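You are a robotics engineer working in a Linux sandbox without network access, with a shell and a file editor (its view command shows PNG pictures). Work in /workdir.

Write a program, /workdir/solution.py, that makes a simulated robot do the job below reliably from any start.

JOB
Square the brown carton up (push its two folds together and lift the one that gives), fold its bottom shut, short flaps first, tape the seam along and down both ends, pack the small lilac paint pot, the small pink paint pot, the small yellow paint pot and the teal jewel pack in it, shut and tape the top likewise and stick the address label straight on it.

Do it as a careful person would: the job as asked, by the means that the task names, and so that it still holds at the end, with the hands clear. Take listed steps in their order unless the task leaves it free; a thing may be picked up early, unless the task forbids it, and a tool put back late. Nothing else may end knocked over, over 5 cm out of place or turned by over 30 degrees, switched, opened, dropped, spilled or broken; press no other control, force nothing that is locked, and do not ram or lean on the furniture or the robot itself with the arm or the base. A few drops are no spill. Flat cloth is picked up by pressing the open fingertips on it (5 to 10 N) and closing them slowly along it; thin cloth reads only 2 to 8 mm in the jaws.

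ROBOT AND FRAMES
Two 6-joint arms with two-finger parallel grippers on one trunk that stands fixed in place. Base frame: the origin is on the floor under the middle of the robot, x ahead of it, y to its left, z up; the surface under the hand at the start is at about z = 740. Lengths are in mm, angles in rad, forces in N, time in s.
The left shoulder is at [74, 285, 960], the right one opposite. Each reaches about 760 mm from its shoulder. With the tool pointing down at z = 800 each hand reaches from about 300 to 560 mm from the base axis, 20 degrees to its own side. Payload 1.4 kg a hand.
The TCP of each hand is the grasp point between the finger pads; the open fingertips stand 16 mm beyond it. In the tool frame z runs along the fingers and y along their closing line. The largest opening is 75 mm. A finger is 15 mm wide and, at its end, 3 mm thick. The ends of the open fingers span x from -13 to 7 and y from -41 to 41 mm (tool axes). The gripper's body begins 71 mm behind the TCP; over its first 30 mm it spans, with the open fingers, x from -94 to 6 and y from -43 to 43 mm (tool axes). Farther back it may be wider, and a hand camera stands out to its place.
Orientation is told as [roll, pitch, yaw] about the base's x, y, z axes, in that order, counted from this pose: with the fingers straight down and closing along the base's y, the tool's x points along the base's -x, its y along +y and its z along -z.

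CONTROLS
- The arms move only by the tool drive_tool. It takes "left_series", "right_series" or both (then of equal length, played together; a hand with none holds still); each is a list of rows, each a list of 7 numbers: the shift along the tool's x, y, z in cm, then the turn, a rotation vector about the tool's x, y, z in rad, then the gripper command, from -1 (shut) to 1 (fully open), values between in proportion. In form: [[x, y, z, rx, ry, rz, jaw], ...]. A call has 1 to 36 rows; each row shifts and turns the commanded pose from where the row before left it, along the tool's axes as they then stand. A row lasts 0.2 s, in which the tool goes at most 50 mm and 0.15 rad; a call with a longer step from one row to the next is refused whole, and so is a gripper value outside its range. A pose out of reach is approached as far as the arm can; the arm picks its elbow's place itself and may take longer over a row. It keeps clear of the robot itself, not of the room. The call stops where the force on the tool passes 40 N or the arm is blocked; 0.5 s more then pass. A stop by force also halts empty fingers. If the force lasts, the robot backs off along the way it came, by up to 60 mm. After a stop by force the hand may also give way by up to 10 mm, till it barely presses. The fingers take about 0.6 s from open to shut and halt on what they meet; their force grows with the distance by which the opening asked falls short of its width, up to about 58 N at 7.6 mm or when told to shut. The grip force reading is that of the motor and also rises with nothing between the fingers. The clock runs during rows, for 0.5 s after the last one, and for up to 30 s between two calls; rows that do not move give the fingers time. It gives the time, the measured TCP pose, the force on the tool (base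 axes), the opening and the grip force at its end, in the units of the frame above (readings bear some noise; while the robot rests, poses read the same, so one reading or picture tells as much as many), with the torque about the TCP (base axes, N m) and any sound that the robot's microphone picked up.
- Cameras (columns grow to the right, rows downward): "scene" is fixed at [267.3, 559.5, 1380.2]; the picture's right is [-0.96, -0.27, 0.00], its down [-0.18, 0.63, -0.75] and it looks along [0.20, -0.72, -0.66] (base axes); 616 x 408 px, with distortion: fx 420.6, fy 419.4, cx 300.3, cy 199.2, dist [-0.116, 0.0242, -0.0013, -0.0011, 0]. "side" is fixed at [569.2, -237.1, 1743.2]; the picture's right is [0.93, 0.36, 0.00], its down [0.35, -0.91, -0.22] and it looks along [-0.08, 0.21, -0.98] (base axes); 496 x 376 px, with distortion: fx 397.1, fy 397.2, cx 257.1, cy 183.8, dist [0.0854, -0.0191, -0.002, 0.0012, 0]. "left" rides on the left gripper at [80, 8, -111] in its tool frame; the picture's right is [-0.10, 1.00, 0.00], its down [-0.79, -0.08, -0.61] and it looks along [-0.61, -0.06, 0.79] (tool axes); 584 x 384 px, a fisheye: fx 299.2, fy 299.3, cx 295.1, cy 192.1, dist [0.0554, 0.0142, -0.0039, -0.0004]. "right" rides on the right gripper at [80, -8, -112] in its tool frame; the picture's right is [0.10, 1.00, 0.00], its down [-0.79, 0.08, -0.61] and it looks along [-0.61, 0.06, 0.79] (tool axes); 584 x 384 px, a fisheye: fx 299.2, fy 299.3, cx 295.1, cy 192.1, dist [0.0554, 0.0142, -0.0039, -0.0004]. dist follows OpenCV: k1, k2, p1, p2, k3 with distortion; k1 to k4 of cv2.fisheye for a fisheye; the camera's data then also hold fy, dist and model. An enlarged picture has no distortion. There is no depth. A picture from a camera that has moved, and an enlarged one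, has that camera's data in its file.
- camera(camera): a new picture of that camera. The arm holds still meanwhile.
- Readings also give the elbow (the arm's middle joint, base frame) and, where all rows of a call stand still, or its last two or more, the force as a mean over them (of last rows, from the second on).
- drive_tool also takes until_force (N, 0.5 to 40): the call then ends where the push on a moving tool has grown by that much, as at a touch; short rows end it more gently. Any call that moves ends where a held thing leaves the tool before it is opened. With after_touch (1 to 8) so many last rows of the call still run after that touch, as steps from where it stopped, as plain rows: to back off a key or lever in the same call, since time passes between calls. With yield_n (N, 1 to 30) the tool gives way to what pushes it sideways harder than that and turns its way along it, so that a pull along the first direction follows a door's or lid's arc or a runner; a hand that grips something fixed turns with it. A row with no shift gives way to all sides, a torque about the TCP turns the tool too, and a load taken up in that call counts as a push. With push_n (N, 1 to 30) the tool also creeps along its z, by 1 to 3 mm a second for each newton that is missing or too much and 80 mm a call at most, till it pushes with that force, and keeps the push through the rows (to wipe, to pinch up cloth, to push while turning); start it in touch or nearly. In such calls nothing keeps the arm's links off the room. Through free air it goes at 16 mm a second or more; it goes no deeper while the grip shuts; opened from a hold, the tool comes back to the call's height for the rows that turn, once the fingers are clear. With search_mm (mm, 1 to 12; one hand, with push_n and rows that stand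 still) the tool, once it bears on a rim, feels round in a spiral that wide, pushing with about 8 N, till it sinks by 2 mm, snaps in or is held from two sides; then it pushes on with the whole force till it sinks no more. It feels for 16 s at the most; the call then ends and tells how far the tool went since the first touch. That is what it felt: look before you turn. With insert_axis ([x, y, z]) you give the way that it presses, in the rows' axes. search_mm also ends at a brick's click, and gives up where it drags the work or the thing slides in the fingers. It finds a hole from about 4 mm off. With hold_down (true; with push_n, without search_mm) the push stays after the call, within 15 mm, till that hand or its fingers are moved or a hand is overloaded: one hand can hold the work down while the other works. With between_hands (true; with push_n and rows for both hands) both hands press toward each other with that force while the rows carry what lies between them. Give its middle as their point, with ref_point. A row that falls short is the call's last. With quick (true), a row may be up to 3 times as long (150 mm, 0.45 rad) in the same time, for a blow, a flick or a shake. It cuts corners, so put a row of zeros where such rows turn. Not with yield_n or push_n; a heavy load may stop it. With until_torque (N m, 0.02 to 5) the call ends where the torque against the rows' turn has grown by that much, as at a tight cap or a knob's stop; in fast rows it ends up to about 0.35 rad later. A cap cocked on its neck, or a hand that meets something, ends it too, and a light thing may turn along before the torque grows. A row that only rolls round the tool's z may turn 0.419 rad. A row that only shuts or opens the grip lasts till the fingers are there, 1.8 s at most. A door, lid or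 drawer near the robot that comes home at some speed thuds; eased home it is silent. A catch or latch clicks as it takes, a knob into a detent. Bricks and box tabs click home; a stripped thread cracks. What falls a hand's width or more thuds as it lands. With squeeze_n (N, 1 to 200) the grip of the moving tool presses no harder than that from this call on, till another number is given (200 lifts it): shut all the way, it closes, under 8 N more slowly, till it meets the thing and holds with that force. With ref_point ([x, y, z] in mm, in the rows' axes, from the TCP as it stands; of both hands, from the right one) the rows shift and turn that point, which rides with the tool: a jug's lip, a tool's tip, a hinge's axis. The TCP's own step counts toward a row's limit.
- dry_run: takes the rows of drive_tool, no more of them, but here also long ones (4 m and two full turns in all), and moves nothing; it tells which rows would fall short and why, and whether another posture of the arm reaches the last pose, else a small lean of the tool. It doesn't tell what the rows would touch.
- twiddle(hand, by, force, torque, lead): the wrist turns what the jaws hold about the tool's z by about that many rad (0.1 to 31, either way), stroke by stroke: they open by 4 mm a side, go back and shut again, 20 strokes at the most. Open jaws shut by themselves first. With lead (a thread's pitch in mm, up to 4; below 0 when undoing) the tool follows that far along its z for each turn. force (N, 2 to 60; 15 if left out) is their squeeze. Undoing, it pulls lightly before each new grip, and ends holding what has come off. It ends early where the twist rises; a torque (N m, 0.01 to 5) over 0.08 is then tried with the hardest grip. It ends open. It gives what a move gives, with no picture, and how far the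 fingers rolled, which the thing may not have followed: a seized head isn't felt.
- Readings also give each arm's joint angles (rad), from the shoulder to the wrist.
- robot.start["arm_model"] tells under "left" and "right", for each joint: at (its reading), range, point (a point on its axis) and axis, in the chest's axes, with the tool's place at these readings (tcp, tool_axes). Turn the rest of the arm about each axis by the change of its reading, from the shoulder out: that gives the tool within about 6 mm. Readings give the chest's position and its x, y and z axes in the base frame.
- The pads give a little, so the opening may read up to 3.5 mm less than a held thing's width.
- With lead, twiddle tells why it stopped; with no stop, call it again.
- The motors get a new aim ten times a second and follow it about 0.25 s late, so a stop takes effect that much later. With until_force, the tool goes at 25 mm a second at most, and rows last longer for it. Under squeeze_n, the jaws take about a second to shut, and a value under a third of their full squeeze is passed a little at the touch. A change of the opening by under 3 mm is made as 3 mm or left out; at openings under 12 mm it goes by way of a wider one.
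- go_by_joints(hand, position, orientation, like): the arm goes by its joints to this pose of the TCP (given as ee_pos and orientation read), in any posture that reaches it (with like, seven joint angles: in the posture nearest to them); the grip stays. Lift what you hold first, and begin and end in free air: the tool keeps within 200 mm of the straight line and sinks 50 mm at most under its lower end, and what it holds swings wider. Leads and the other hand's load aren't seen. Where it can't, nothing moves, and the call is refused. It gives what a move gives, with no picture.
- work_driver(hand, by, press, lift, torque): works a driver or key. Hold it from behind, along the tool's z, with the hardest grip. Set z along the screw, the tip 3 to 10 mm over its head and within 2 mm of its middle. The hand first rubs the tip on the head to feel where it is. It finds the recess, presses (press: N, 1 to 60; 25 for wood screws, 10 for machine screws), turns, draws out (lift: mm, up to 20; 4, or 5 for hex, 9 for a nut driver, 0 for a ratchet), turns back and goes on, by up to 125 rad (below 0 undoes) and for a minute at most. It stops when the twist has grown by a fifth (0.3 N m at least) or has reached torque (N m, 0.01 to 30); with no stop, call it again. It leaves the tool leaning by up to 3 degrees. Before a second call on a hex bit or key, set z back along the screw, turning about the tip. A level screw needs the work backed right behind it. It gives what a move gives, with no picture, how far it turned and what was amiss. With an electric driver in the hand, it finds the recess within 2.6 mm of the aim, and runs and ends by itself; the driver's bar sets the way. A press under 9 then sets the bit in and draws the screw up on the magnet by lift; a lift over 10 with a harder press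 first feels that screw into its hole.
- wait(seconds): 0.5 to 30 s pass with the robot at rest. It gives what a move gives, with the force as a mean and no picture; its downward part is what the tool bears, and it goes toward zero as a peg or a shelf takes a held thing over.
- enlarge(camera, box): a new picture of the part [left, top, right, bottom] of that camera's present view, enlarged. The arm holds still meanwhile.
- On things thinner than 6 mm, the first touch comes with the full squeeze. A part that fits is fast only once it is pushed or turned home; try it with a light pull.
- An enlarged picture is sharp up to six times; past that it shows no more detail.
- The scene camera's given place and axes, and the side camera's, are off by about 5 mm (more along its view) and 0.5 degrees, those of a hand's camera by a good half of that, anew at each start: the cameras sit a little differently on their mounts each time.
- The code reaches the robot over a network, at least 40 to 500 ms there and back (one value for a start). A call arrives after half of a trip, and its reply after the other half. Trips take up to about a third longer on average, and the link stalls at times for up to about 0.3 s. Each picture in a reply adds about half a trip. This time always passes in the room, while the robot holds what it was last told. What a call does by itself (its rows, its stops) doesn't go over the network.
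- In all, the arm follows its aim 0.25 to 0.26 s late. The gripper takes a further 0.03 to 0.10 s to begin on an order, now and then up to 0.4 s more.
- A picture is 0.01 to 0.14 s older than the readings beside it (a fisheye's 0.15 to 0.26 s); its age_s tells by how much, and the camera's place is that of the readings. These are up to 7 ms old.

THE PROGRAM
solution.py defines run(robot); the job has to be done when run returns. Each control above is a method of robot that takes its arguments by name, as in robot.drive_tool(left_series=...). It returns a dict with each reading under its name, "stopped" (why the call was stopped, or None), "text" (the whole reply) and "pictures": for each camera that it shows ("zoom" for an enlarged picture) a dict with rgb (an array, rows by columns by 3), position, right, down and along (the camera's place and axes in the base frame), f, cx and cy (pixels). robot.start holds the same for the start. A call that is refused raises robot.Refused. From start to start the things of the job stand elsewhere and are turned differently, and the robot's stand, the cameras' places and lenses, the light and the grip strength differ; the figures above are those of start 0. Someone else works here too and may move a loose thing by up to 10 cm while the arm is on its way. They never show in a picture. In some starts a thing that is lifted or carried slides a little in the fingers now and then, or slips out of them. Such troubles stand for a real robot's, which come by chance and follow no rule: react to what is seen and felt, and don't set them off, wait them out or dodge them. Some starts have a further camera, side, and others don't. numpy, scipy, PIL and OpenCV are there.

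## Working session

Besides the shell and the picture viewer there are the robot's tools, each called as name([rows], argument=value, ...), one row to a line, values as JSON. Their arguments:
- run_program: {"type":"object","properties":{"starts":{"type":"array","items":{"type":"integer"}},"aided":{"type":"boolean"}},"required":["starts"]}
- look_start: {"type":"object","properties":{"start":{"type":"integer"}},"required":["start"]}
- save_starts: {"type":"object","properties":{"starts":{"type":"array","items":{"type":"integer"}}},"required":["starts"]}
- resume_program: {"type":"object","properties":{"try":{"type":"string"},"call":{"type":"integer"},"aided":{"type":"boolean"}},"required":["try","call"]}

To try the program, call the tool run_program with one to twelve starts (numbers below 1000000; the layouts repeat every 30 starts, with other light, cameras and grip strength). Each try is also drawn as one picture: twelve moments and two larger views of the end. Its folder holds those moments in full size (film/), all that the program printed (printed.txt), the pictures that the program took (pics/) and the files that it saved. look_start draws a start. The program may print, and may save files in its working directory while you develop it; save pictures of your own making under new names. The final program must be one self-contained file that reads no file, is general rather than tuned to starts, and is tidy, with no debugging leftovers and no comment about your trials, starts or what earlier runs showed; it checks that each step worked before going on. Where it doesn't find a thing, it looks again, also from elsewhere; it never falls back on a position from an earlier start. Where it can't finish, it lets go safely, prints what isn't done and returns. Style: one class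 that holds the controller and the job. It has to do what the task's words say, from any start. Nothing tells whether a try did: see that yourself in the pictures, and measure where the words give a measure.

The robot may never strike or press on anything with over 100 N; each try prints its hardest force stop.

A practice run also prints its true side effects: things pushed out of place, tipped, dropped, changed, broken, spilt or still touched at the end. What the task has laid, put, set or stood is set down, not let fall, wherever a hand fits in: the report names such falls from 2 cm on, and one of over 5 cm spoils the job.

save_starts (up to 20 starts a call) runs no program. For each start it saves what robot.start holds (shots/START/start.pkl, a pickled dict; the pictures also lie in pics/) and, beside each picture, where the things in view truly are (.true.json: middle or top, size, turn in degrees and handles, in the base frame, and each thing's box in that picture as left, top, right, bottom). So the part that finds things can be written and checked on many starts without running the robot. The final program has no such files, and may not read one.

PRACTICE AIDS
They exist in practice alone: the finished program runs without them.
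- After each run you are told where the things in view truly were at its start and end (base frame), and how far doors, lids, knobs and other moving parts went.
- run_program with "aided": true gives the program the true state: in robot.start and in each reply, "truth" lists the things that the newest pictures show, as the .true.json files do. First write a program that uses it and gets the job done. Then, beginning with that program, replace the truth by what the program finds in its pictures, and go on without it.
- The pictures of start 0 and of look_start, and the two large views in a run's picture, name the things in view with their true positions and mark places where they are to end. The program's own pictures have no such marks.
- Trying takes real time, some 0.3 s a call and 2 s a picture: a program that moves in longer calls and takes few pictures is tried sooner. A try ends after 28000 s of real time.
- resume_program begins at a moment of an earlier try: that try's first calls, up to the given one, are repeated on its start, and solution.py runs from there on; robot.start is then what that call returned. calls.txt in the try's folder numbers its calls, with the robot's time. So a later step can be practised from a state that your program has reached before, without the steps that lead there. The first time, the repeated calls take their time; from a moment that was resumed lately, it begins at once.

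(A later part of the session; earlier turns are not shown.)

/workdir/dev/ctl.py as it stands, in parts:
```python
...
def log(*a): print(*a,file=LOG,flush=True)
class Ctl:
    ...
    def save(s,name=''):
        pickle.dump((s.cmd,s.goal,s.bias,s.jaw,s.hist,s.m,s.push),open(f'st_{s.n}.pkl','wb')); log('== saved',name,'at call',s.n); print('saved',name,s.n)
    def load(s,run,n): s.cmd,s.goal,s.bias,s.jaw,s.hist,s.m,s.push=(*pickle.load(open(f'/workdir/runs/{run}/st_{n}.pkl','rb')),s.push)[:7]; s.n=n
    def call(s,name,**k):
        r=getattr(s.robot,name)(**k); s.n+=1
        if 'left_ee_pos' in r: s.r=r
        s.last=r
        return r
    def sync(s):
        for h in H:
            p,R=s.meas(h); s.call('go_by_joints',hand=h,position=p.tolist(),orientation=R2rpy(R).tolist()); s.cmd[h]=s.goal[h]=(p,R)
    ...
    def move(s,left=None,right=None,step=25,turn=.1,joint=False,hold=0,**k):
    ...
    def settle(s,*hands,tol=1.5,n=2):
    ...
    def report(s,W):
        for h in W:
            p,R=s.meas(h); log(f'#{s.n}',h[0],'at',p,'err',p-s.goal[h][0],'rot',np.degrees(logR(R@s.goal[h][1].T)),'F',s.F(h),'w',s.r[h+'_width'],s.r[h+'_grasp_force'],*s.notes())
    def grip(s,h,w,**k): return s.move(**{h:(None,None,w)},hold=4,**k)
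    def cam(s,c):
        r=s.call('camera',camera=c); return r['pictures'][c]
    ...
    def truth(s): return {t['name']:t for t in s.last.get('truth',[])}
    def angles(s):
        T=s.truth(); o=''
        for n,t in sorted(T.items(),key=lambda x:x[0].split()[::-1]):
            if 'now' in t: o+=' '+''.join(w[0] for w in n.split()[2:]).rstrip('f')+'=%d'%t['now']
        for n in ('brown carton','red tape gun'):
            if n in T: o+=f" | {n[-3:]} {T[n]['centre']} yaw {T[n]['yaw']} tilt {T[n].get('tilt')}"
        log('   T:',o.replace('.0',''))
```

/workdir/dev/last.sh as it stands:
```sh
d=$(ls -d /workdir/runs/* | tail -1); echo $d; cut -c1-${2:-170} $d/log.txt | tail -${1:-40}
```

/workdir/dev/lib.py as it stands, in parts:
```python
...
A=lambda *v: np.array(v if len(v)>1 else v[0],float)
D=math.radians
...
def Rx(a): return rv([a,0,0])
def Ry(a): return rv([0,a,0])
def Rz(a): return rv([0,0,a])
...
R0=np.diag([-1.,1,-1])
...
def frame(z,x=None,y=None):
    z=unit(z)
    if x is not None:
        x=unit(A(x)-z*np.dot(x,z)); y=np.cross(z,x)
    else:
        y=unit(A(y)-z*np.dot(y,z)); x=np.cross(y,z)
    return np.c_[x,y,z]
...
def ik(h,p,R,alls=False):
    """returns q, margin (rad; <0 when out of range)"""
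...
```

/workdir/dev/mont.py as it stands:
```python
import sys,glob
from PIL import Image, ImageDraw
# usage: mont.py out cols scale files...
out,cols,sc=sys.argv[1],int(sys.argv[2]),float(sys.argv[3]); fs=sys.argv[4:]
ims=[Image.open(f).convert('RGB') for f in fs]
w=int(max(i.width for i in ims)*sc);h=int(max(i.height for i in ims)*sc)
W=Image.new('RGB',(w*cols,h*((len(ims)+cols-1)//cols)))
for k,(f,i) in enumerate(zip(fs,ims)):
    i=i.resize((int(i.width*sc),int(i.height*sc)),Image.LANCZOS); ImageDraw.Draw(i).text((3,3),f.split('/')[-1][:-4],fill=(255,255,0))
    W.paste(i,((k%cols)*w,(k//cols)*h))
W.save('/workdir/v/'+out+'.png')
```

View /workdir/v/a.png

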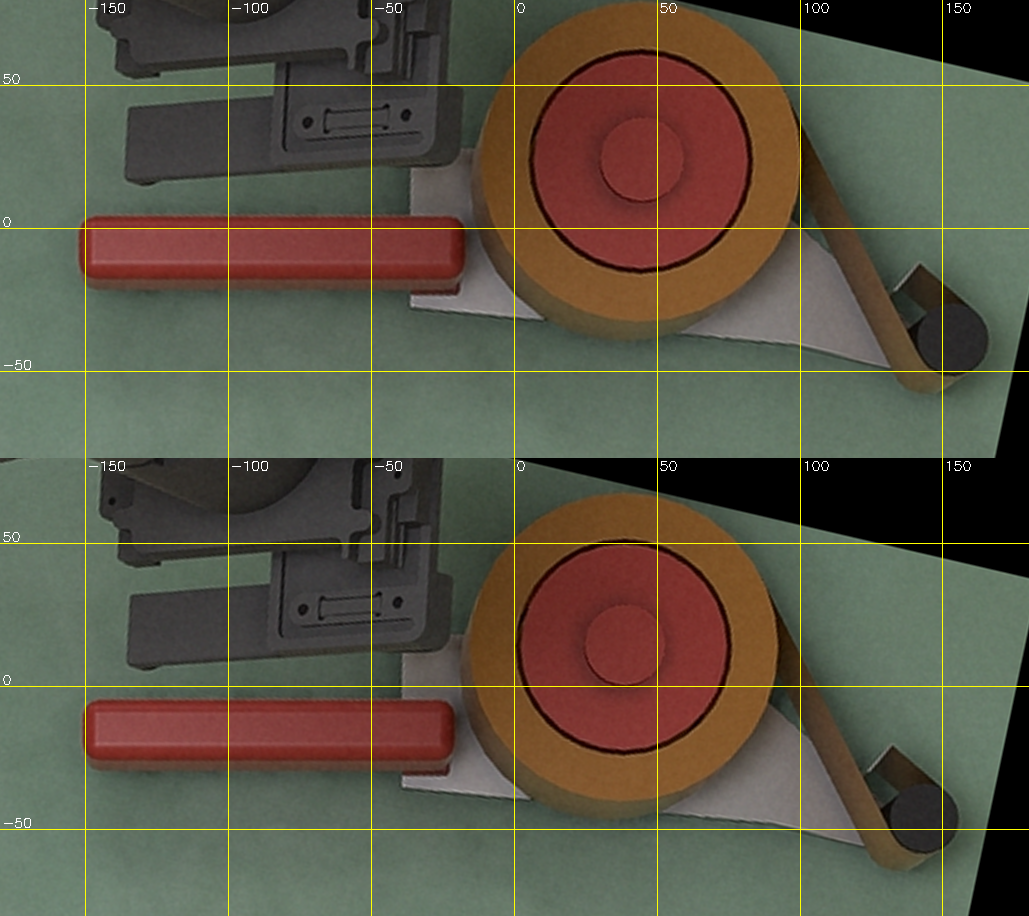

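```bash
cd /workdir
cat > /tmp/s.py <<'E'
import sys; sys.path.insert(0,'/workdir/dev')
from lib import *
Z=A(0,0,1)
def gunR(t,th):
    x=-Z*np.cos(th)-t*np.sin(th); y=-t*np.cos(th)+Z*np.sin(th); return np.c_[x,y,np.cross(x,y)]
def path(c,psi,top,gam,gx=-185):
    t=A(np.cos(psi),np.sin(psi),0); Rg=Ry(-gam)@R0; m=9;Q=[]
    for u,z,th in [(-140,-45,-5),(-122,12,0),(0,12,30),(122,12,55),(122,-45,60),(130,-45,25)]:
        G=gunR(t,D(th)); p=A(c[0],c[1],top+z)+t*u+G@A(gx,33,0)
        q,mm=ik('left',p,G@Rg); m=min(m,mm); Q.append(q)
    return m,Q
for top in (840,915):
  for gam in (0,30):
    print('top',top,'gam',gam)
    for x in (300,350,400,450,500):
        o=''
        for y in (-100,0,100,200):
            ms=[(path((x,y),D(p),top,D(gam))[0],p) for p in range(-180,180,10)]
            ok=[p for m,p in ms if m>.05]
            o+=f' | y{y}: '+(f'{min(ok)}..{max(ok)} b{max(ms)[1]} {max(ms)[0]:.2f}' if ok else '-')
        print(x,o)
E
python3 /tmp/s.py
```

```text
top 840 gam 0
300  | y-100: - | y0: - | y100: - | y200: -
350  | y-100: - | y0: - | y100: - | y200: -
400  | y-100: - | y0: - | y100: - | y200: -
450  | y-100: - | y0: - | y100: - | y200: -
500  | y-100: - | y0: - | y100: - | y200: -
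top 840 gam 30
300  | y-100: - | y0: - | y100: - | y200: -
350  | y-100: - | y0: - | y100: - | y200: -
400  | y-100: - | y0: - | y100: - | y200: -
450  | y-100: - | y0: - | y100: - | y200: -
500  | y-100: - | y0: - | y100: - | y200: -
top 915 gam 0
300  | y-100: - | y0: - | y100: - | y200: -
350  | y-100: - | y0: - | y100: - | y200: -
400  | y-100: - | y0: - | y100: - | y200: -
450  | y-100: - | y0: - | y100: - | y200: -
500  | y-100: - | y0: - | y100: - | y200: -
top 915 gam 30
300  | y-100: - | y0: - | y100: - | y200: -
350  | y-100: - | y0: - | y100: - | y200: -
400  | y-100: - | y0: - | y100: - | y200: -
450  | y-100: - | y0: - | y100: - | y200: -
500  | y-100: - | y0: - | y100: - | y200: -
```

```bash
cd /workdir; cat >> /tmp/s.py <<'E'
E
sed -i '/^for top in/,$d' /tmp/s.py; cat > /tmp/s2.py <<'E'
exec(open('/tmp/s.py').read())
np.set_printoptions(precision=2)
print(LO,HI)
for c,psi in (((400,0),0),((400,0),-30),((400,0),30),((400,100),-60)):
    m,Q=path(c,D(psi),840,D(30)); print(c,psi,m)
    for q in Q: print('   ',q)
E
python3 /tmp/s2.py
```

```text
[-2.58 -1.54  0.04 -1.54  0.04 -2.06] [3.02 2.06 3.05 1.54 3.11 2.06]
(400, 0) 0 -1.7505051546270125
    [ 0.74 -0.34  2.74 -0.15  0.91  2.58]
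    [ 0.63 -0.33  2.44  0.23  0.79  2.54]
    [0.3  0.71 1.18 1.21 0.45 2.21]
    [0.21 1.41 0.24 2.15 0.37 1.91]
    [0.2  1.53 0.24 2.16 0.36 1.86]
    [0.24 1.33 0.24 1.56 0.47 2.08]
(400, 0) -30 -2.8352696019127848
    [0.23 0.21 2.14 1.19 0.57 1.01]
    [0.27 0.25 1.82 1.48 0.58 1.09]
    [0.38 1.29 0.24 2.32 0.61 1.35]
    [0.42 1.46 0.24 2.49 0.61 1.47]
    [0.42 1.56 0.24 2.47 0.61 1.48]
    [0.41 1.4  0.24 2.11 0.58 1.38]
(400, 0) 30 -1.0772402971621649
    [ 1.23 -0.02  2.55 -0.42  1.77 -3.13]
    [ 1.09 -0.2   2.42 -0.12  1.61 -3.12]
    [0.33 0.17 2.06 0.07 0.71 3.14]
    [0.02 0.95 0.98 0.88 0.31 2.94]
    [0.01 1.12 0.94 0.82 0.26 2.94]
    [0.13 0.55 1.71 0.21 0.62 2.84]
(400, 100) -60 -2.7583908330075553
    [-0.13  0.82  1.31  2.02  1.19  0.13]
    [-0.04  0.84  1.02  2.27  1.16  0.26]
    [0.35 1.34 0.24 2.61 1.04 0.87]
    [0.53 1.47 0.24 2.65 0.99 1.22]
    [0.54 1.57 0.24 2.6  0.99 1.28]
    [0.46 1.43 0.24 2.44 0.92 0.89]
```

```bash
cd /workdir; cat > /tmp/s2.py <<'E'
exec(open('/tmp/s.py').read())
def grips():
    for g in (-15,0,15,33): yield f'norm{g}',Ry(-D(g))@R0
    for g in (0,15,30): yield f'flip{g}',Ry(-D(g))@R0@Rz(np.pi)
    # closing along G.z, tool z in the gun plane at angle a from +x (neg: comes from the roll side)
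    for a in (-90,-60,-30,30,60,90):
        for sg in (1,-1): yield f'pl{a}{"+" if sg>0 else "-"}',frame(A(np.cos(D(a)),np.sin(D(a)),0),y=A(0,0,sg))
KEY=[(-135,-40,(-25,-10,5)),(-122,12,(-10,5)),(0,12,(0,30,60)),(122,12,(30,55)),(122,-40,(52,65)),(125,-40,(25,))]
def ok(h,c,psi,top,Rg,gx):
    t=A(np.cos(psi),np.sin(psi),0); m=9
    for u,z,ths in KEY:
        b=-9
        for th in ths:
            G=gunR(t,D(th)); p=A(c[0],c[1],top+z)+t*u+G@A(gx,33,0); b=max(b,ik(h,p,G@Rg)[1])
        m=min(m,b)
        if m<0: break
    return m
for name,Rg in grips():
  for h in ('left','right'):
    if h=='right' and name.startswith('norm'): continue
    gx=-190 if name[0]!='p' else -230
    R=[]
    for x in (300,350,400,450,500,550):
        for y in (-100,0,100,200,300):
            for p in range(-180,180,15):
                m=ok(h,(x,y),D(p),840,Rg,gx)
                if m>.03: R.append((round(m,2),x,y,p,round(ok(h,(x,y),D(p),915,Rg,gx),2)))
    R.sort(reverse=True); print(name,h,len(R),[tuple(map(float,r)) for r in R if r[2]<=100][:3])
E
time python3 /tmp/s2.py | sed 's/\.0,/,/g' | cut -c1-170
```

```text
norm-15 left 0 []
norm0 left 0 []
norm15 left 1 [(0.06, 350, 100, 120, -0.11)]
norm33 left 0 []
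flip0 left 117 [(0.69, 500, -100, 45, 0.71), (0.62, 550, -100, 60, 0.49), (0.61, 550, 0, 60, 0.82)]
flip0 right 101 [(0.68, 550, 100, 135, 0.59), (0.66, 550, 0, 120, 0.87), (0.64, 500, 100, 135, 0.85)]
flip15 left 137 [(0.75, 550, 100, 75, 0.75), (0.75, 450, -100, 60, 0.44), (0.72, 550, 0, 60, 0.61)]
flip15 right 86 [(0.8, 500, 0, 135, 0.78), (0.79, 400, 100, 150, 0.79), (0.77, 450, 100, 150, 0.48)]
flip30 left 118 [(0.69, 400, 0, 75, 0.31), (0.64, 450, 100, 90, 0.39), (0.62, 500, 100, 90, 0.17)]
flip30 right 68 [(0.68, 500, -100, 135, 0.28), (0.65, 350, 100, 165, 0.2), (0.62, 500, 0, 135, 0.21)]
pl-90+ left 1 [(0.03, 300, 100, -45, -0.34)]
pl-90+ right 1 [(0.03, 300, -100, 45, -0.34)]
pl-90- left 0 []
pl-90- right 0 []
pl-60+ left 0 []
pl-60+ right 0 []
pl-60- left 0 []
pl-60- right 0 []
pl-30+ left 0 []
pl-30+ right 0 []
pl-30- left 0 []
pl-30- right 0 []
pl30+ left 0 []
pl30+ right 0 []
pl30- left 0 []
pl30- right 0 []
pl60+ left 0 []
pl60+ right 0 []
pl60- left 0 []
pl60- right 0 []
pl90+ left 0 []
pl90+ right 0 []
pl90- left 0 []
pl90- right 0 []
real	0m7.193s
user	0m7.340s
sys	0m0.036s
```

```bash
cd /workdir
cat > solution.py <<'E'
import sys; sys.path.insert(0,'/workdir/dev')
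from ctl import *
def run(robot):
    s=Ctl(robot); s.load('015_start24',24); Y=Rz(D(18)); o=A(409,34,740); s.verbose=False
    P=lambda x,y,z: o+Y@A(x,y,z)
    def go(a,f,tl=None):
        a=D(a); s.move(left=(None,tl,None,Y@A(0,-f,-2)),right=(P(0,-110-150*np.cos(a),12+150*np.sin(a)*.93),Y@Rx(min(a*.6,.6))@R0,0,Y@A(0,f,min(f*a*.4,2))),step=8); s.report(H); s.angles()
    for a,f in [(15,16),(25,11),(35,7),(50,5),(70,4),(90,3)]: go(a,f)
    s.cam('scene'); s.save()
    for b in (90,105,120):
        go(b,3,Y@Rx(D(-50))@R0); s.cam('scene')
        s.move(right=(P(0,-170,150),None,0,A(0,0,0))); s.angles(); s.call('wait',seconds=10); s.angles()
    s.cam('scene'); s.save()
E
```

```text
(no output)
```

resume_program(try="015_start24", call=24, aided=true)

```text
start 24: the program ran to its end; ended at 75 s after 20 calls; force stops 0; side effects: class carton right is still touched; class carton left is still touched; picture: runs/018_start24/film.png
truly, at the start (base frame, mm): brown carton middle [411.0, 33.0, 742.0], turned -72.0 degrees; small lilac paint pot middle [312.0, -321.0, 759.0], turned 157.0 degrees; brown carton inside top [368.0, 19.0, 818.0], turned -72.0 degrees; small pink paint pot middle [469.0, -315.0, 759.0], turned -79.0 degrees; small yellow paint pot middle [297.0, -185.0, 759.0], turned -104.0 degrees; teal jewel pack middle [377.0, -411.0, 753.0], turned 26.0 degrees; address label middle [601.0, -312.0, 815.0], turned -96.0 degrees; brown carton left bottom flap middle [319.0, 39.0, 748.0], turned to 0.0 degrees (shut 90.0, open 0.0); brown carton front bottom flap middle [326.0, 5.0, 742.0], turned to 0.0 degrees (shut 90.0, open 0.0); brown carton left wall middle [400.0, 66.0, 748.0], turned to 2.0 degrees (shut 90.0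, open 0.0); brown carton back bottom flap middle [374.0, -138.0, 751.0], turned to 0.0 degrees (shut 90.0, open 0.0); brown carton right bottom flap middle [388.0, -170.0, 744.0], turned to -0.0 degrees (shut 90.0, open 0.0); brown carton back wall middle [458.0, -110.0, 751.0], turned to 178.0 degrees (shut 90.0, open 0.0); brown carton left top flap middle [480.0, 93.0, 748.0], turned to 0.0 degrees (shut 90.0, open 0.0); brown carton front top flap middle [495.0, 61.0, 742.0], turned to 0.0 degrees (shut 90.0, open 0.0); label feeder middle [627.0, -314.0, 777.0], turned -96.0 degrees
truly, at the end (base frame, mm): brown carton middle [410.0, 35.0, 785.0], turned -70.0 degrees; small lilac paint pot middle [312.0, -321.0, 759.0], turned 157.0 degrees; brown carton inside top [358.0, 48.0, 855.0], turned -70.0 degrees; small pink paint pot middle [469.0, -315.0, 759.0], turned -79.0 degrees; small yellow paint pot middle [297.0, -185.0, 759.0], turned -104.0 degrees; teal jewel pack middle [377.0, -411.0, 753.0], turned 26.0 degrees; address label middle [601.0, -312.0, 815.0], turned -96.0 degrees; brown carton right wall middle [460.0, -101.0, 891.0], turned to 32.3 degrees (shut 90.0, open 0.0); brown carton left wall middle [390.0, 92.0, 806.0], turned to 32.3 degrees (shut 90.0, open 0.0); brown carton right bottom flap middle [380.0, -130.0, 891.0], turned to -0.0 degrees (shut 90.0, open 0.0); brown carton back wall middle [439.0, -44.0, 912.0], turned to 147.7 degrees (shut 90.0, open 0.0); brown carton right top flap middle [539.0, -71.0, 891.0], turned to 1.0 degrees (shut 90.0, open 0.0); brown carton left top flap middle [469.0, 121.0, 806.0], turned to 0.0 degrees (shut 90.0, open 0.0); brown carton left bottom flap middle [310.0, 63.0, 806.0], turned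 to 0.0 degrees (shut 90.0, open 0.0); brown carton back bottom flap middle [355.0, -74.0, 912.0], turned to 0.0 degrees (shut 90.0, open 0.0); brown carton back top flap middle [522.0, -13.0, 912.0], turned to 0.0 degrees (shut 90.0, open 0.0)
truly, parts that move: brown carton left bottom flap turns from 90 (shut) to 0 (open) degrees: 0 at the start, 0 to 0 on the way, 0 at the end; brown carton front bottom flap turns from 90 (shut) to 0 (open) degrees: 0 at the start, 0 to 0.4 on the way, 0.4 at the end; brown carton left wall turns from 90 (shut) to 0 (open) degrees: 2 at the start, 2 to 58.9 on the way, 32.3 at the end; brown carton back bottom flap turns from 90 (shut) to 0 (open) degrees: 0 at the start, 0 to 0 on the way, 0 at the end; brown carton right bottom flap turns from 90 (shut) to 0 (open) degrees: -0 at the start, -0 to -0 on the way, -0 at the end; brown carton back wall turns from 90 (shut) to 0 (open) degrees: 178 at the start, 121.1 to 178 on the way, 147.7 at the end; brown carton left top flap turns from 90 (shut) to 0 (open) degrees: 0 at the start, 0 to 0 on the way, 0 at the end; brown carton front top flap turns from 90 (shut) to 0 (open) degrees: 0 at the start, 0 to 0 on the way, 0 at the end
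saved  31
saved  44
```

```bash
cd /workdir; dev/last.sh 45 150; d=$(ls -d runs/* | tail -1); python3 dev/mont.py a 2 1 $(ls $d/pics/*scene.png | tail -n 4)
```

```text
/workdir/runs/018_start24
#25 l at [372.6 141.9 759.5] err [-0.6 -2.4  7.5] rot [-0.5  0.3 -0.3] F [-3.8 14.7  3.6] w 0.0 36.5
#25 r at [ 487.8 -206.8  791.1] err [0.  1.6 3. ] rot [-1.9 -0.3 -0.3] F [  0.8 -12.8   1. ] w 0.0 37.0
   T:  bb=0 lb=0 rb=0 bt=0 ft=0 lt=0 bw=164 lw=15 rw=15 | ton [406, 30, 742] yaw -71 tilt 0
#26 l at [372.6 142.7 759.1] err [-0.6 -1.6  7.1] rot [-0.4  0.3 -0.2] F [-1.1 12.1  4.6] w 0.0 36.8
#26 r at [ 485.2 -200.1  819.2] err [ 0.2 -0.2  8.2] rot [-1.3 -0.1 -0.1] F [  3.1 -10.2   0.2] w 0.0 36.9
   T:  bb=0 lb=0 rb=0 bt=0 ft=0 lt=0 bw=152 lw=27 rw=27 | ton [406, 30, 742] yaw -71 tilt 0
#27 l at [372.2 143.5 758.7] err [-1.  -0.8  6.7] rot [-0.3  0.3 -0.1] F [-0.5  8.2  3.3] w 0.0 37.0
#27 r at [ 481.7 -190.6  839.3] err [ 0.7 -3.1  7.3] rot [-1.2 -0.3 -0.6] F [ 1.7 -6.3  0.2] w 0.0 36.9
   T:  bb=0 lb=0 rb=0 bt=0 ft=0 lt=0 bw=143 lw=36 rw=36 | ton [408, 30, 742] yaw -72 tilt 0
#28 l at [372.1 143.8 758.4] err [-1.1 -0.5  6.4] rot [-0.2  0.4 -0. ] F [0.5 6.3 6.8] w 0.0 37.0
#28 r at [ 470.9 -150.5  872.7] err [-1.9 11.8 13.8] rot [ 1.8  0.2 -0. ] F [-3.4 -3.5 -1.4] w 0.0 36.6
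   T:  bb=0 lb=0 rb=0 bt=0 ft=0 lt=0 bw=121 lw=58 rw=58 | ton [409, 30, 744] yaw -71 tilt 0
#29 l at [372.1 144.  758.4] err [-1.1 -0.3  6.4] rot [-0.3  0.5  0.1] F [-0.5  5.6  4.5] w 0.0 37.3
#29 r at [ 447.7 -106.9  888.4] err [-11.1  12.5   5.3] rot [2.5 3.1 0.2] F [ 8.5 -0.2  1.2] w 0.0 36.7
   T:  bb=0 lb=0 rb=0 bt=0 ft=0 lt=0 bw=129 lw=50 rw=50 | ton [406, 33, 775] yaw -72 tilt 17
#30 l at [372.3 144.3 758.3] err [-0.9 -0.   6.3] rot [-0.3  0.5  0.1] F [-1.1  3.8  4.2] w 0.0 37.3
#30 r at [437.2 -60.4 897. ] err [-5.8 10.2  5.5] rot [2.5 1.2 0.5] F [8.5 0.1 0.3] w 0.0 37.3
   T:  bb=0 lb=0 rb=0 bt=0 ft=0 lt=0 bw=137 lw=42 rw=42 | ton [405, 44, 802] yaw -71 tilt 32
== saved  at call 31
#32 l at [369.9 148.1 756.3] err [-3.3  3.8  4.3] rot [-0.5  1.7  0.8] F [-2.1  6.3  6.6] w 0.0 36.7
#32 r at [436.6 -58.3 896.2] err [-6.4 12.3  4.7] rot [2.6 1.5 0.3] F [6.3 1.1 0.5] w 0.0 37.3
   T:  bb=0 lb=0 rb=0 bt=0 lt=0 rt=1 bw=140 lw=40 rw=40 | ton [405, 47, 805] yaw -71 tilt 34
   T:  bb=0 lb=0 rb=0 bt=0 lt=0 rt=1 bw=144 lw=35 rw=35 | ton [409, 34, 782] yaw -71 tilt 22
   T:  bb=0 lb=0 rb=0 bt=0 lt=0 rt=1 bw=144 lw=35 rw=35 | ton [409, 34, 782] yaw -71 tilt 21
#36 l at [371.4 145.8 756.4] err [-1.8  1.5  4.4] rot [-1.6  0.3  0.5] F [-1.2  4.3  5.2] w 0.0 36.9
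#36 r at [424.3 -22.3 893.2] err [-6.7 11.4  6.5] rot [2.1 0.9 0.8] F [6.5 1.6 0.3] w 0.0 37.0
   T:  bb=0 lb=0 rb=0 bt=0 lt=0 rt=1 bw=145 lw=34 rw=34 | ton [402, 55, 820] yaw -71 tilt 44
   T:  bb=0 lb=0 rb=0 bt=0 lt=0 rt=1 bw=146 lw=33 rw=33 | ton [413, 36, 784] yaw -69 tilt 23
   T:  bb=0 lb=0 rb=0 bt=0 lt=0 rt=1 bw=146 lw=33 rw=33 | ton [412, 35, 783] yaw -69 tilt 22
#40 l at [371.6 145.3 756.2] err [-1.6  1.   4.2] rot [-1.6  0.2  0.5] F [-0.7  4.9  6.1] w 0.0 37.4
#40 r at [413.   12.9 876.5] err [-6.8 12.2  3.7] rot [1.9 0.7 0.8] F [ 2.  -0.6  0.8] w 0.0 37.7
   T:  fb=0 lb=0 rb=0 ft=0 lt=0 rt=1 bw=145 lw=34 rw=34 | ton [397, 65, 831] yaw -72 tilt 53
   T:  bb=0 lb=0 rb=0 bt=0 lt=0 rt=1 bw=147 lw=32 rw=32 | ton [411, 35, 785] yaw -70 tilt 23
   T:  bb=0 lb=0 rb=0 bt=0 lt=0 rt=1 bw=147 lw=32 rw=32 | ton [410, 35, 785] yaw -70 tilt 23
== saved  at call 44
```

View /workdir/v/a.png

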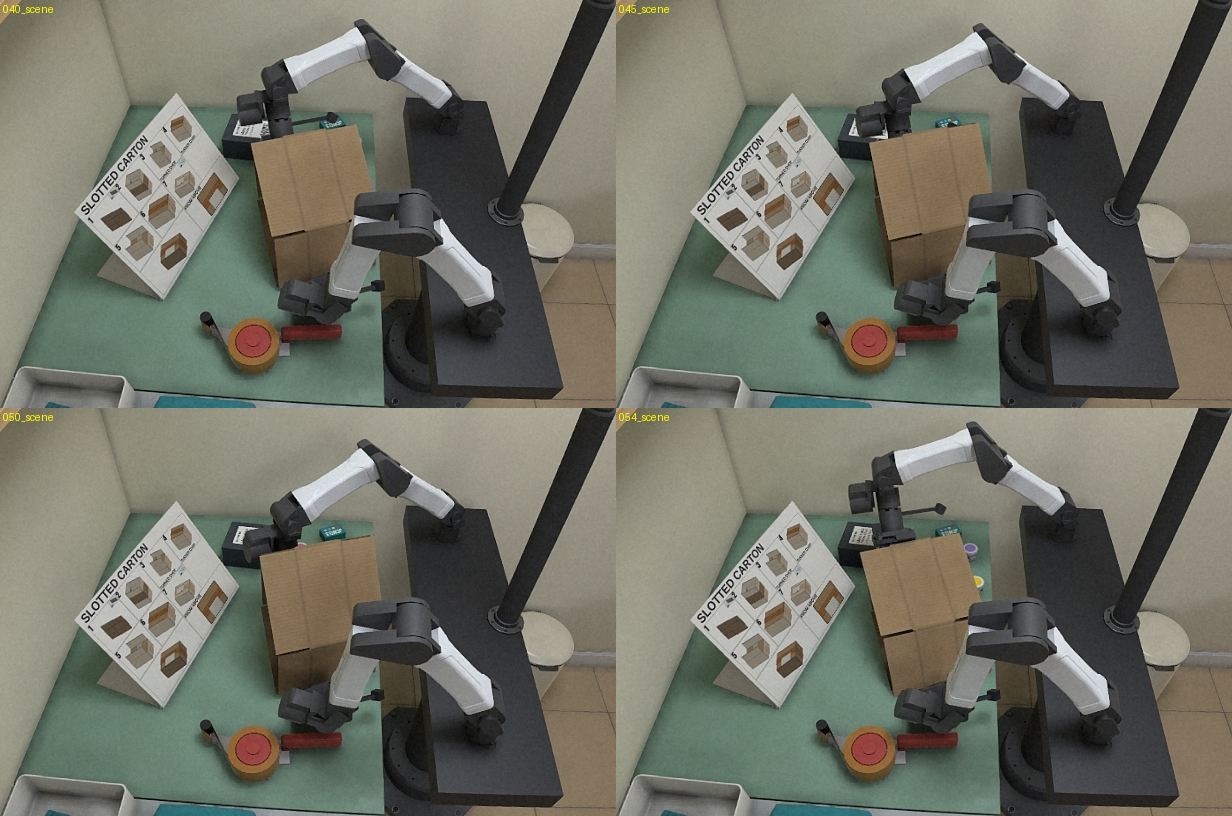

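```bash
cd /workdir
cat > dev/gun.py <<'E'
from ctl import *
Z=A(0,0,1)
def gunR(t,th):
    x=-Z*np.cos(th)-t*np.sin(th); y=-t*np.cos(th)+Z*np.sin(th); return np.c_[x,y,np.cross(x,y)]
def hd(a): return A(np.cos(a),np.sin(a),0)
def gun_truth(s):
    t=s.truth()['red tape gun']; G=Rz(D(t['yaw'])); return A(t['centre'])+G@A(141.5,-50,0),G
NORM=lambda g: Ry(-D(g))@R0
FLIP=lambda g: Ry(-D(g))@R0@Rz(np.pi)
def tcp(o,G,Rg,gx=-190,gz=-4): return o+G@A(gx,33,gz),G@Rg
def gl(s):
    t=s.truth().get('red tape gun'); log('   gun',t and {k:t[k] for k in t if k in('centre','yaw','tilt','handles')})
E
cat > solution.py <<'E'
import sys; sys.path.insert(0,'/workdir/dev')
from gun import *
def run(robot):
    s=Ctl(robot); s.sync()
    G=Rz(D(6)); o=A(492,321,769)+G@A(141.5,-50,0)
    p,R=tcp(o,G,NORM(0),-182)
    s.move(left=(p+A(0,0,80),R,60),joint=True); s.move(left=(p,R)); s.settle('left'); s.cam('left'); gl(s)
    s.grip('left',0); s.move(left=(p+A(0,0,70),R),hold=3,step=15); s.cam('left'); gl(s); s.cam('scene')
    G2=Rz(D(-55)); p2=A(340,10,765+10); o2=p2-G2@A(-182,33,-4)
    s.move(left=(p2+A(0,0,70),G2@NORM(0)),joint=True,hold=2); s.cam('left'); gl(s)
    s.move(left=(p2,None),step=10); s.cam('left'); gl(s); s.grip('left',60); s.move(left=(p2+A(0,0,80),None)); s.cam('left'); gl(s); o2,G2=gun_truth(s)
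    s.move(left=(A(300,330,950),R0),joint=True)
    p,R=tcp(o2,G2,FLIP(0),-182)
    s.move(right=(p+A(0,0,80),R,60),joint=True); s.move(right=(p,R)); s.settle('right'); s.cam('right'); gl(s); s.save()
    s.grip('right',0); s.move(right=(p+A(0,0,70),R),hold=3,step=15); s.cam('right'); s.cam('scene'); gl(s); s.save()
E
python3 - <<'E'
import sys; sys.path.insert(0,'/workdir/dev')
import os; os.chdir('/tmp')
from gun import *
np.set_printoptions(precision=2)
G2=Rz(D(-55)); p2=A(340,10,775)
for dz in (0,80): print(ik('left',p2+Z*dz,G2@NORM(0)),ik('right',p2+Z*dz,G2@FLIP(0)))
E
```

```text
(array([ 0.82,  0.87,  1.41,  0.86,  1.57, -0.14]), np.float64(0.6774662139038138)) (array([ 0.94,  0.81,  1.52,  0.81,  1.57, -1.25]), np.float64(0.7305518823716105))
(array([ 0.82,  0.75,  1.28,  1.1 ,  1.57, -0.14]), np.float64(0.4332186142210628)) (array([ 0.94,  0.69,  1.4 ,  1.05,  1.57, -1.25]), np.float64(0.4827710980730182))
```

run_program(starts=[24], aided=true)

```text
start 24: the program ran to its end; ended at 39 s after 28 calls; force stops 0; side effects: none; picture: runs/019_start24/film.png
truly, at the start (base frame, mm): brown carton middle [411.0, 33.0, 742.0], turned -72.0 degrees; small lilac paint pot middle [312.0, -321.0, 759.0], turned 157.0 degrees; brown carton inside top [368.0, 19.0, 818.0], turned -72.0 degrees; small pink paint pot middle [469.0, -315.0, 759.0], turned -79.0 degrees; small yellow paint pot middle [297.0, -185.0, 759.0], turned -104.0 degrees; teal jewel pack middle [377.0, -411.0, 753.0], turned 26.0 degrees; address label middle [601.0, -312.0, 815.0], turned -96.0 degrees; brown carton left bottom flap middle [319.0, 39.0, 748.0], turned to 0.0 degrees (shut 90.0, open 0.0); brown carton front bottom flap middle [326.0, 5.0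, 742.0], turned to 0.0 degrees (shut 90.0, open 0.0); brown carton left wall middle [400.0, 66.0, 748.0], turned to 2.0 degrees (shut 90.0, open 0.0); brown carton back bottom flap middle [374.0, -138.0, 751.0], turned to 0.0 degrees (shut 90.0, open 0.0); brown carton right bottom flap middle [388.0, -170.0, 744.0], turned to -0.0 degrees (shut 90.0, open 0.0); brown carton back wall middle [458.0, -110.0, 751.0], turned to 178.0 degrees (shut 90.0, open 0.0); brown carton left top flap middle [480.0, 93.0, 748.0], turned to 0.0 degrees (shut 90.0, open 0.0); brown carton front top flap middle [495.0, 61.0, 742.0], turned to 0.0 degrees (shut 90.0, open 0.0); label feeder middle [627.0, -314.0, 777.0], turned -96.0 degrees
truly, at the end (base frame, mm): brown carton middle [411.0, 33.0, 742.0], turned -72.0 degrees; small lilac paint pot middle [312.0, -321.0, 759.0], turned 157.0 degrees; brown carton inside top [368.0, 19.0, 818.0], turned -72.0 degrees; small pink paint pot middle [469.0, -315.0, 759.0], turned -79.0 degrees; small yellow paint pot middle [297.0, -185.0, 759.0], turned -104.0 degrees; teal jewel pack middle [377.0, -411.0, 753.0], turned 26.0 degrees; address label middle [601.0, -312.0, 815.0], turned -96.0 degrees; red tape gun middle [389.0, -21.0, 782.0], turned -61.0 degrees; brown carton front bottom flap middle [326.0, 5.0, 742.0], turned to 0.2 degrees (shut 90.0, open 0.0); brown carton left bottom flap middle [319.0, 39.0, 748.0], turned to 0.1 degrees (shut 90.0, open 0.0); brown carton left wall middle [400.0, 66.0, 748.0], turned to 2.0 degrees (shut 90.0, open 0.0); brown carton back bottom flap middle [373.0, -137.0, 751.0], turned to 0.5 degrees (shut 90.0, open 0.0); brown carton back wall middle [458.0, -110.0, 751.0], turned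 to 178.0 degrees (shut 90.0, open 0.0); brown carton left top flap middle [480.0, 93.0, 748.0], turned to 0.0 degrees (shut 90.0, open 0.0); brown carton front top flap middle [495.0, 61.0, 742.0], turned to 0.0 degrees (shut 90.0, open 0.0); brown carton back top flap middle [542.0, -82.0, 751.0], turned to 0.0 degrees (shut 90.0, open 0.0)
truly, parts that move: brown carton left bottom flap turns from 90 (shut) to 0 (open) degrees: 0 at the start, 0 to 0.1 on the way, 0.1 at the end; brown carton front bottom flap turns from 90 (shut) to 0 (open) degrees: 0 at the start, 0 to 0.2 on the way, 0.2 at the end; brown carton left wall turns from 90 (shut) to 0 (open) degrees: 2 at the start, 2 to 2 on the way, 2 at the end; brown carton back bottom flap turns from 90 (shut) to 0 (open) degrees: 0 at the start, 0 to 0.5 on the way, 0.5 at the end; brown carton right bottom flap turns from 90 (shut) to 0 (open) degrees: -0 at the start, -0 to -0 on the way, -0 at the end; brown carton back wall turns from 90 (shut) to 0 (open) degrees: 178 at the start, 178 to 178 on the way, 178 at the end; brown carton left top flap turns from 90 (shut) to 0 (open) degrees: 0 at the start, 0 to 0 on the way, 0 at the end; brown carton front top flap turns from 90 (shut) to 0 (open) degrees: 0 at the start, 0 to 0 on the way, 0 at the end
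saved  24
saved  28
```

```bash
cd /workdir; dev/last.sh 45 170; d=$(ls -d runs/* | tail -1); python3 dev/mont.py a 2 1 $(ls $d/pics/*.png | tail -n 8)
```

```text
/workdir/runs/019_start24
#3 l at [452.8 301.  845.7] err [-0.7  1.1  0.7] rot [ 0.2 -0.2  0.8] F [-0.4 -0.5  1.8] w 60.1 0.0
#4 l at [447.  303.3 779.2] err [-6.5  3.4 14.2] rot [0.4 1.  0.2] F [-0.2 -1.2 10.5] w 60.1 0.1
#5 l at [444.4 301.6 775.1] err [-9.1  1.7 10.1] rot [0.7 1.7 0.2] F [-5.7 -0.8 12.9] w 60.1 0.5
#6 l at [444.4 301.4 775. ] err [-9.1  1.5 10. ] rot [0.8 2.1 0.2] F [-8.9  0.  15. ] w 60.1 0.3
   gun {'centre': [492.0, 321.0, 769.0], 'yaw': 6.0, 'tilt': 0, 'handles': [[400.0, 294.0, 769.0]]}
#8 l at [453.5 296.8 772.6] err [ 0.  -3.1  7.6] rot [-0.7  0.2 -1.2] F [-7.1  0.6 13.2] w 21.8 55.3
#9 l at [441.9 294.9 821.6] err [-11.6  -5.  -13.4] rot [-1.2  3.2 -1. ] F [-0.5  0.3 -6.4] w 21.8 56.0
   gun {'centre': [494.0, 319.0, 811.0], 'yaw': 7.0, 'tilt': 3, 'handles': [[403.0, 291.0, 816.0]]}
#12 l at [327.6  10.5 835.2] err [-12.4   0.5  -9.8] rot [ 0.6  2.9 -0.4] F [-4.6  4.7 -4. ] w 21.8 55.0
   gun {'centre': [377.0, -15.0, 826.0], 'yaw': -53.0, 'tilt': 3, 'handles': [[307.0, 49.0, 831.0]]}
#14 l at [333.8   4.7 786.8] err [-6.2 -5.3 11.8] rot [-1.2  1.1 -0.5] F [-1.1 -0.2  7.5] w 21.8 55.5
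   gun {'centre': [383.0, -21.0, 782.0], 'yaw': -53.0, 'tilt': 1, 'handles': [[314.0, 44.0, 782.0]]}
#16 l at [332.3   5.9 781. ] err [-7.7 -4.1  6. ] rot [-0.9  1.2 -0.5] F [-0.6 -0.2  5.3] w 59.7 0.1
#17 l at [337.1   1.5 852. ] err [-2.9 -8.5 -3. ] rot [-1.3  0.7 -0.7] F [ 0.   0.2 -1.6] w 59.7 0.1
   gun {'centre': [391.0, -21.0, 782.0], 'yaw': -60.0, 'tilt': 0, 'handles': [[330.0, 52.0, 782.0]]}
#19 l at [297.9 325.9 951. ] err [-2.1 -4.1  1. ] rot [-1.   0.7 -0.3] F [ 3.3 -0.6  0.7] w 59.7 0.1
#20 r at [353.4   9.8 857.4] err [-2.6  4.2 -0.6] rot [ 0.8  0.5 -0.2] F [-3.7 -5.  -0.6] w 60.1 0.1
#21 r at [348.    4.9 777.5] err [-8.  -0.7 -0.5] rot [-0.2  1.4  0.4] F [-0.4  0.1  3.9] w 60.1 0.0
#22 r at [357.6   7.8 777.4] err [ 1.6  2.2 -0.6] rot [ 0.8 -0.6  0.1] F [-2.9 -2.6  0.9] w 60.1 0.0
#23 r at [356.    5.2 777.5] err [-0.  -0.4 -0.5] rot [-0.1  0.1 -0. ] F [-4.2 -4.8  1.1] w 60.1 0.1
   gun {'centre': [391.0, -21.0, 782.0], 'yaw': -61.0, 'tilt': 0, 'handles': [[331.0, 53.0, 782.0]]}
== saved  at call 24
#25 r at [355.9   3.9 777.7] err [-0.1 -1.7 -0.3] rot [-0.3  0.1 -0.1] F [-4.  -3.9  1.1] w 21.8 57.1
#26 r at [356.3   3.5 845.1] err [0. 0. 0.] rot [0. 0. 0.] F [-0.3 -0.1 -2.3] w 0.0 41.2 stopped in row 7 (right hand): the held thing left the tool; the commanded pose i
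   gun {'centre': [389.0, -21.0, 782.0], 'yaw': -61.0, 'tilt': 0, 'handles': [[328.0, 52.0, 782.0]]}
== saved  at call 28
```

View /workdir/v/a.png

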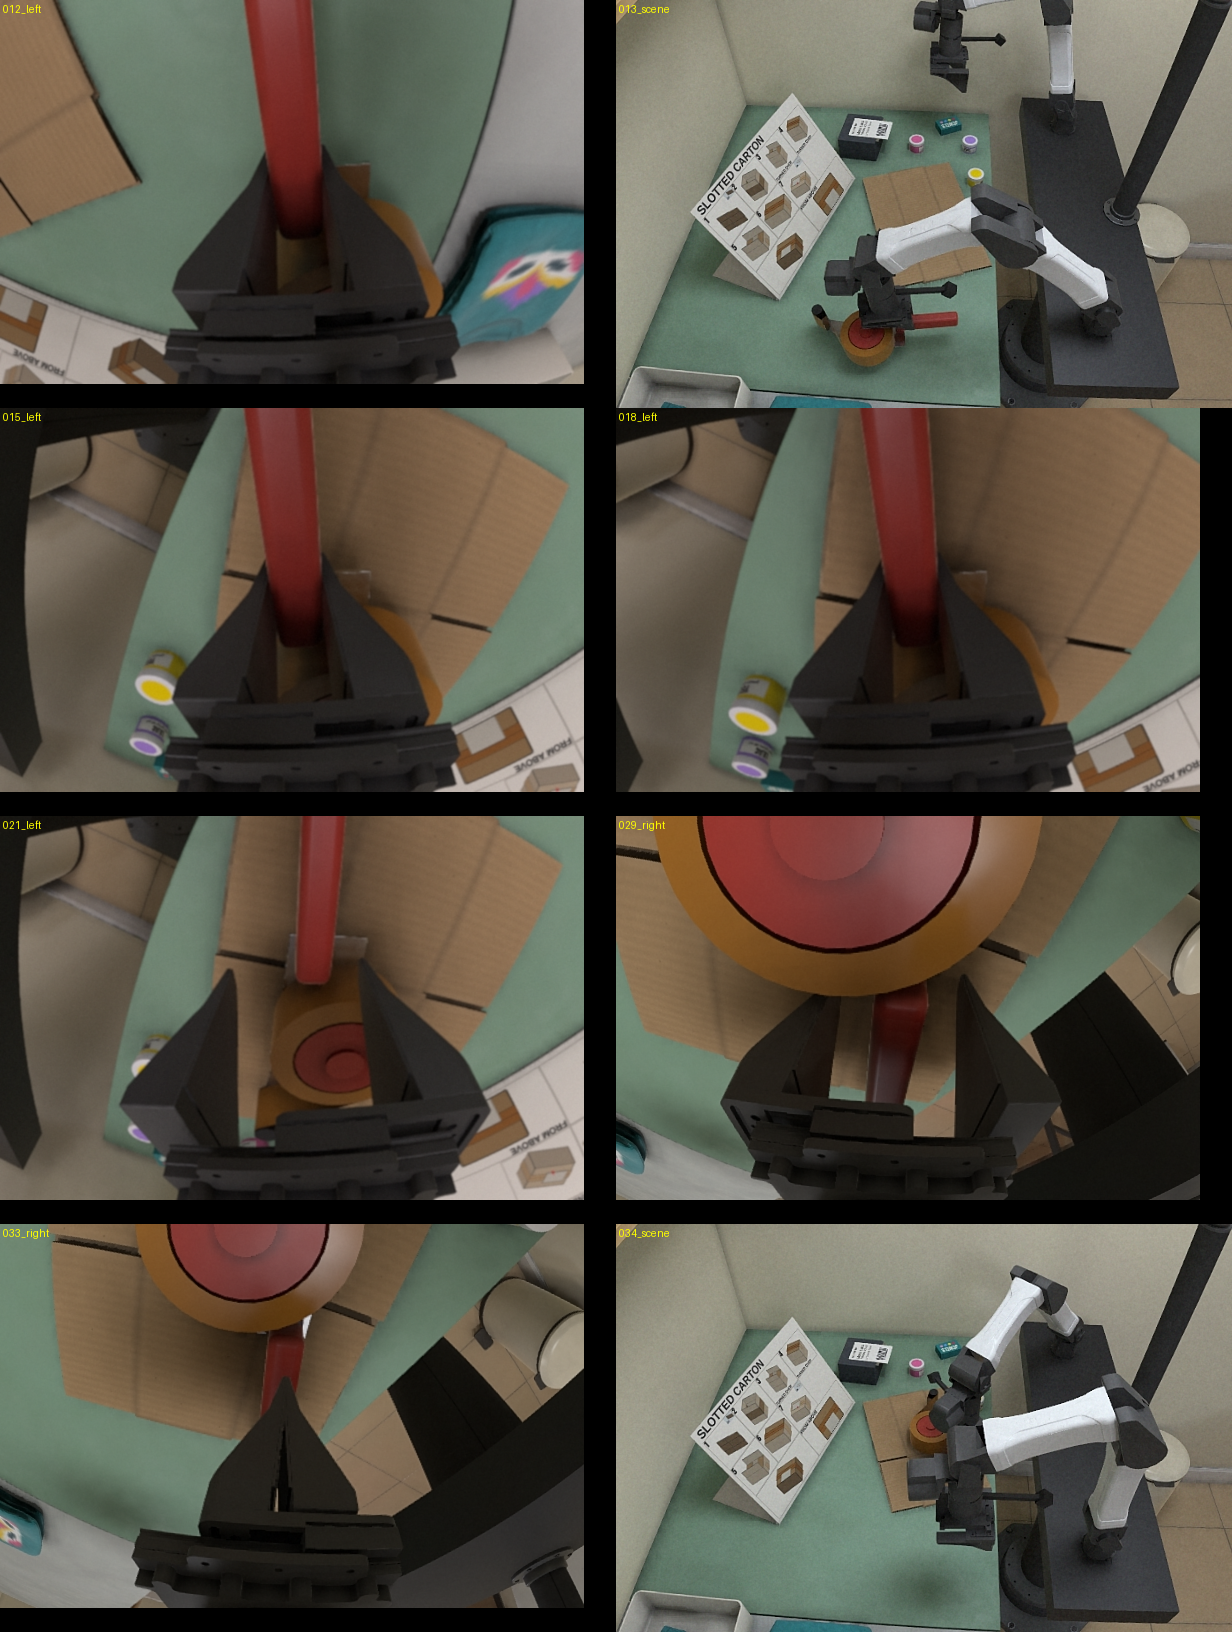

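```bash
cd /workdir; cat > solution.py <<'E'
import sys; sys.path.insert(0,'/workdir/dev')
from gun import *
def run(robot):
    s=Ctl(robot); s.load('019_start24',24)
    p,R=s.goal['right']
    s.grip('right',0)
    for i in range(1,8):
        s.move(right=(p+A(0,0,10*i),R),step=15); s.cam('right'); gl(s)
    s.cam('scene'); s.save()
E
```

```text
(no output)
```

resume_program(try="019_start24", call=24, aided=true)

```text
start 24: the program ran to its end; ended at 44 s after 16 calls; force stops 0; side effects: class gun is still touched; picture: runs/020_start24/film.png
truly, at the start (base frame, mm): brown carton middle [411.0, 33.0, 742.0], turned -72.0 degrees; small lilac paint pot middle [312.0, -321.0, 759.0], turned 157.0 degrees; brown carton inside top [368.0, 19.0, 818.0], turned -72.0 degrees; small pink paint pot middle [469.0, -315.0, 759.0], turned -79.0 degrees; small yellow paint pot middle [297.0, -185.0, 759.0], turned -104.0 degrees; teal jewel pack middle [377.0, -411.0, 753.0], turned 26.0 degrees; address label middle [601.0, -312.0, 815.0], turned -96.0 degrees; brown carton left bottom flap middle [319.0, 39.0, 748.0], turned to 0.0 degrees (shut 90.0, open 0.0); brown carton front bottom flap middle [326.0, 5.0, 742.0], turned to 0.0 degrees (shut 90.0, open 0.0); brown carton left wall middle [400.0, 66.0, 748.0], turned to 2.0 degrees (shut 90.0, open 0.0); brown carton back bottom flap middle [374.0, -138.0, 751.0], turned to 0.0 degrees (shut 90.0, open 0.0); brown carton right bottom flap middle [388.0, -170.0, 744.0], turned to -0.0 degrees (shut 90.0, open 0.0); brown carton back wall middle [458.0, -110.0, 751.0], turned to 178.0 degrees (shut 90.0, open 0.0); brown carton left top flap middle [480.0, 93.0, 748.0],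 turned to 0.0 degrees (shut 90.0, open 0.0); brown carton front top flap middle [495.0, 61.0, 742.0], turned to 0.0 degrees (shut 90.0, open 0.0); label feeder middle [627.0, -314.0, 777.0], turned -96.0 degrees
truly, at the end (base frame, mm): small lilac paint pot middle [312.0, -321.0, 759.0], turned 157.0 degrees; brown carton inside top [368.0, 19.0, 818.0], turned -72.0 degrees; small pink paint pot middle [469.0, -315.0, 759.0], turned -79.0 degrees; small yellow paint pot middle [297.0, -185.0, 759.0], turned -104.0 degrees; teal jewel pack middle [377.0, -411.0, 753.0], turned 26.0 degrees; address label middle [601.0, -312.0, 815.0], turned -96.0 degrees; red tape gun middle [383.0, -21.0, 808.0], turned -59.0 degrees; brown carton front bottom flap middle [326.0, 5.0, 742.0], turned to 0.1 degrees (shut 90.0, open 0.0); brown carton left bottom flap middle [319.0, 39.0, 748.0], turned to 0.1 degrees (shut 90.0, open 0.0); brown carton left wall middle [400.0, 66.0, 748.0], turned to 2.0 degrees (shut 90.0, open 0.0); brown carton back bottom flap middle [374.0, -138.0, 751.0], turned to 0.3 degrees (shut 90.0, open 0.0); brown carton back wall middle [458.0, -110.0, 751.0], turned to 178.0 degrees (shut 90.0, open 0.0); brown carton left top flap middle [480.0, 93.0, 748.0], turned to 0.0 degrees (shut 90.0, open 0.0); brown carton front top flap middle [495.0, 61.0, 742.0], turned to 0.0 degrees (shut 90.0, open 0.0); brown carton back top flap middle [542.0, -82.0, 751.0], turned to -0.0 degrees (shut 90.0, open 0.0); label feeder middle [627.0, -314.0, 777.0], turned -96.0 degrees
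truly, parts that move: brown carton left bottom flap turns from 90 (shut) to 0 (open) degrees: 0 at the start, 0 to 0.1 on the way, 0.1 at the end; brown carton front bottom flap turns from 90 (shut) to 0 (open) degrees: 0 at the start, 0 to 0.1 on the way, 0.1 at the end; brown carton left wall turns from 90 (shut) to 0 (open) degrees: 2 at the start, 2 to 2 on the way, 2 at the end; brown carton back bottom flap turns from 90 (shut) to 0 (open) degrees: 0 at the start, 0 to 0.3 on the way, 0.3 at the end; brown carton right bottom flap turns from 90 (shut) to 0 (open) degrees: -0 at the start, -0 to -0 on the way, -0 at the end; brown carton back wall turns from 90 (shut) to 0 (open) degrees: 178 at the start, 178 to 178 on the way, 178 at the end; brown carton left top flap turns from 90 (shut) to 0 (open) degrees: 0 at the start, 0 to 0 on the way, 0 at the end; brown carton front top flap turns from 90 (shut) to 0 (open) degrees: 0 at the start, 0 to 0 on the way, 0 at the end
saved  40
```

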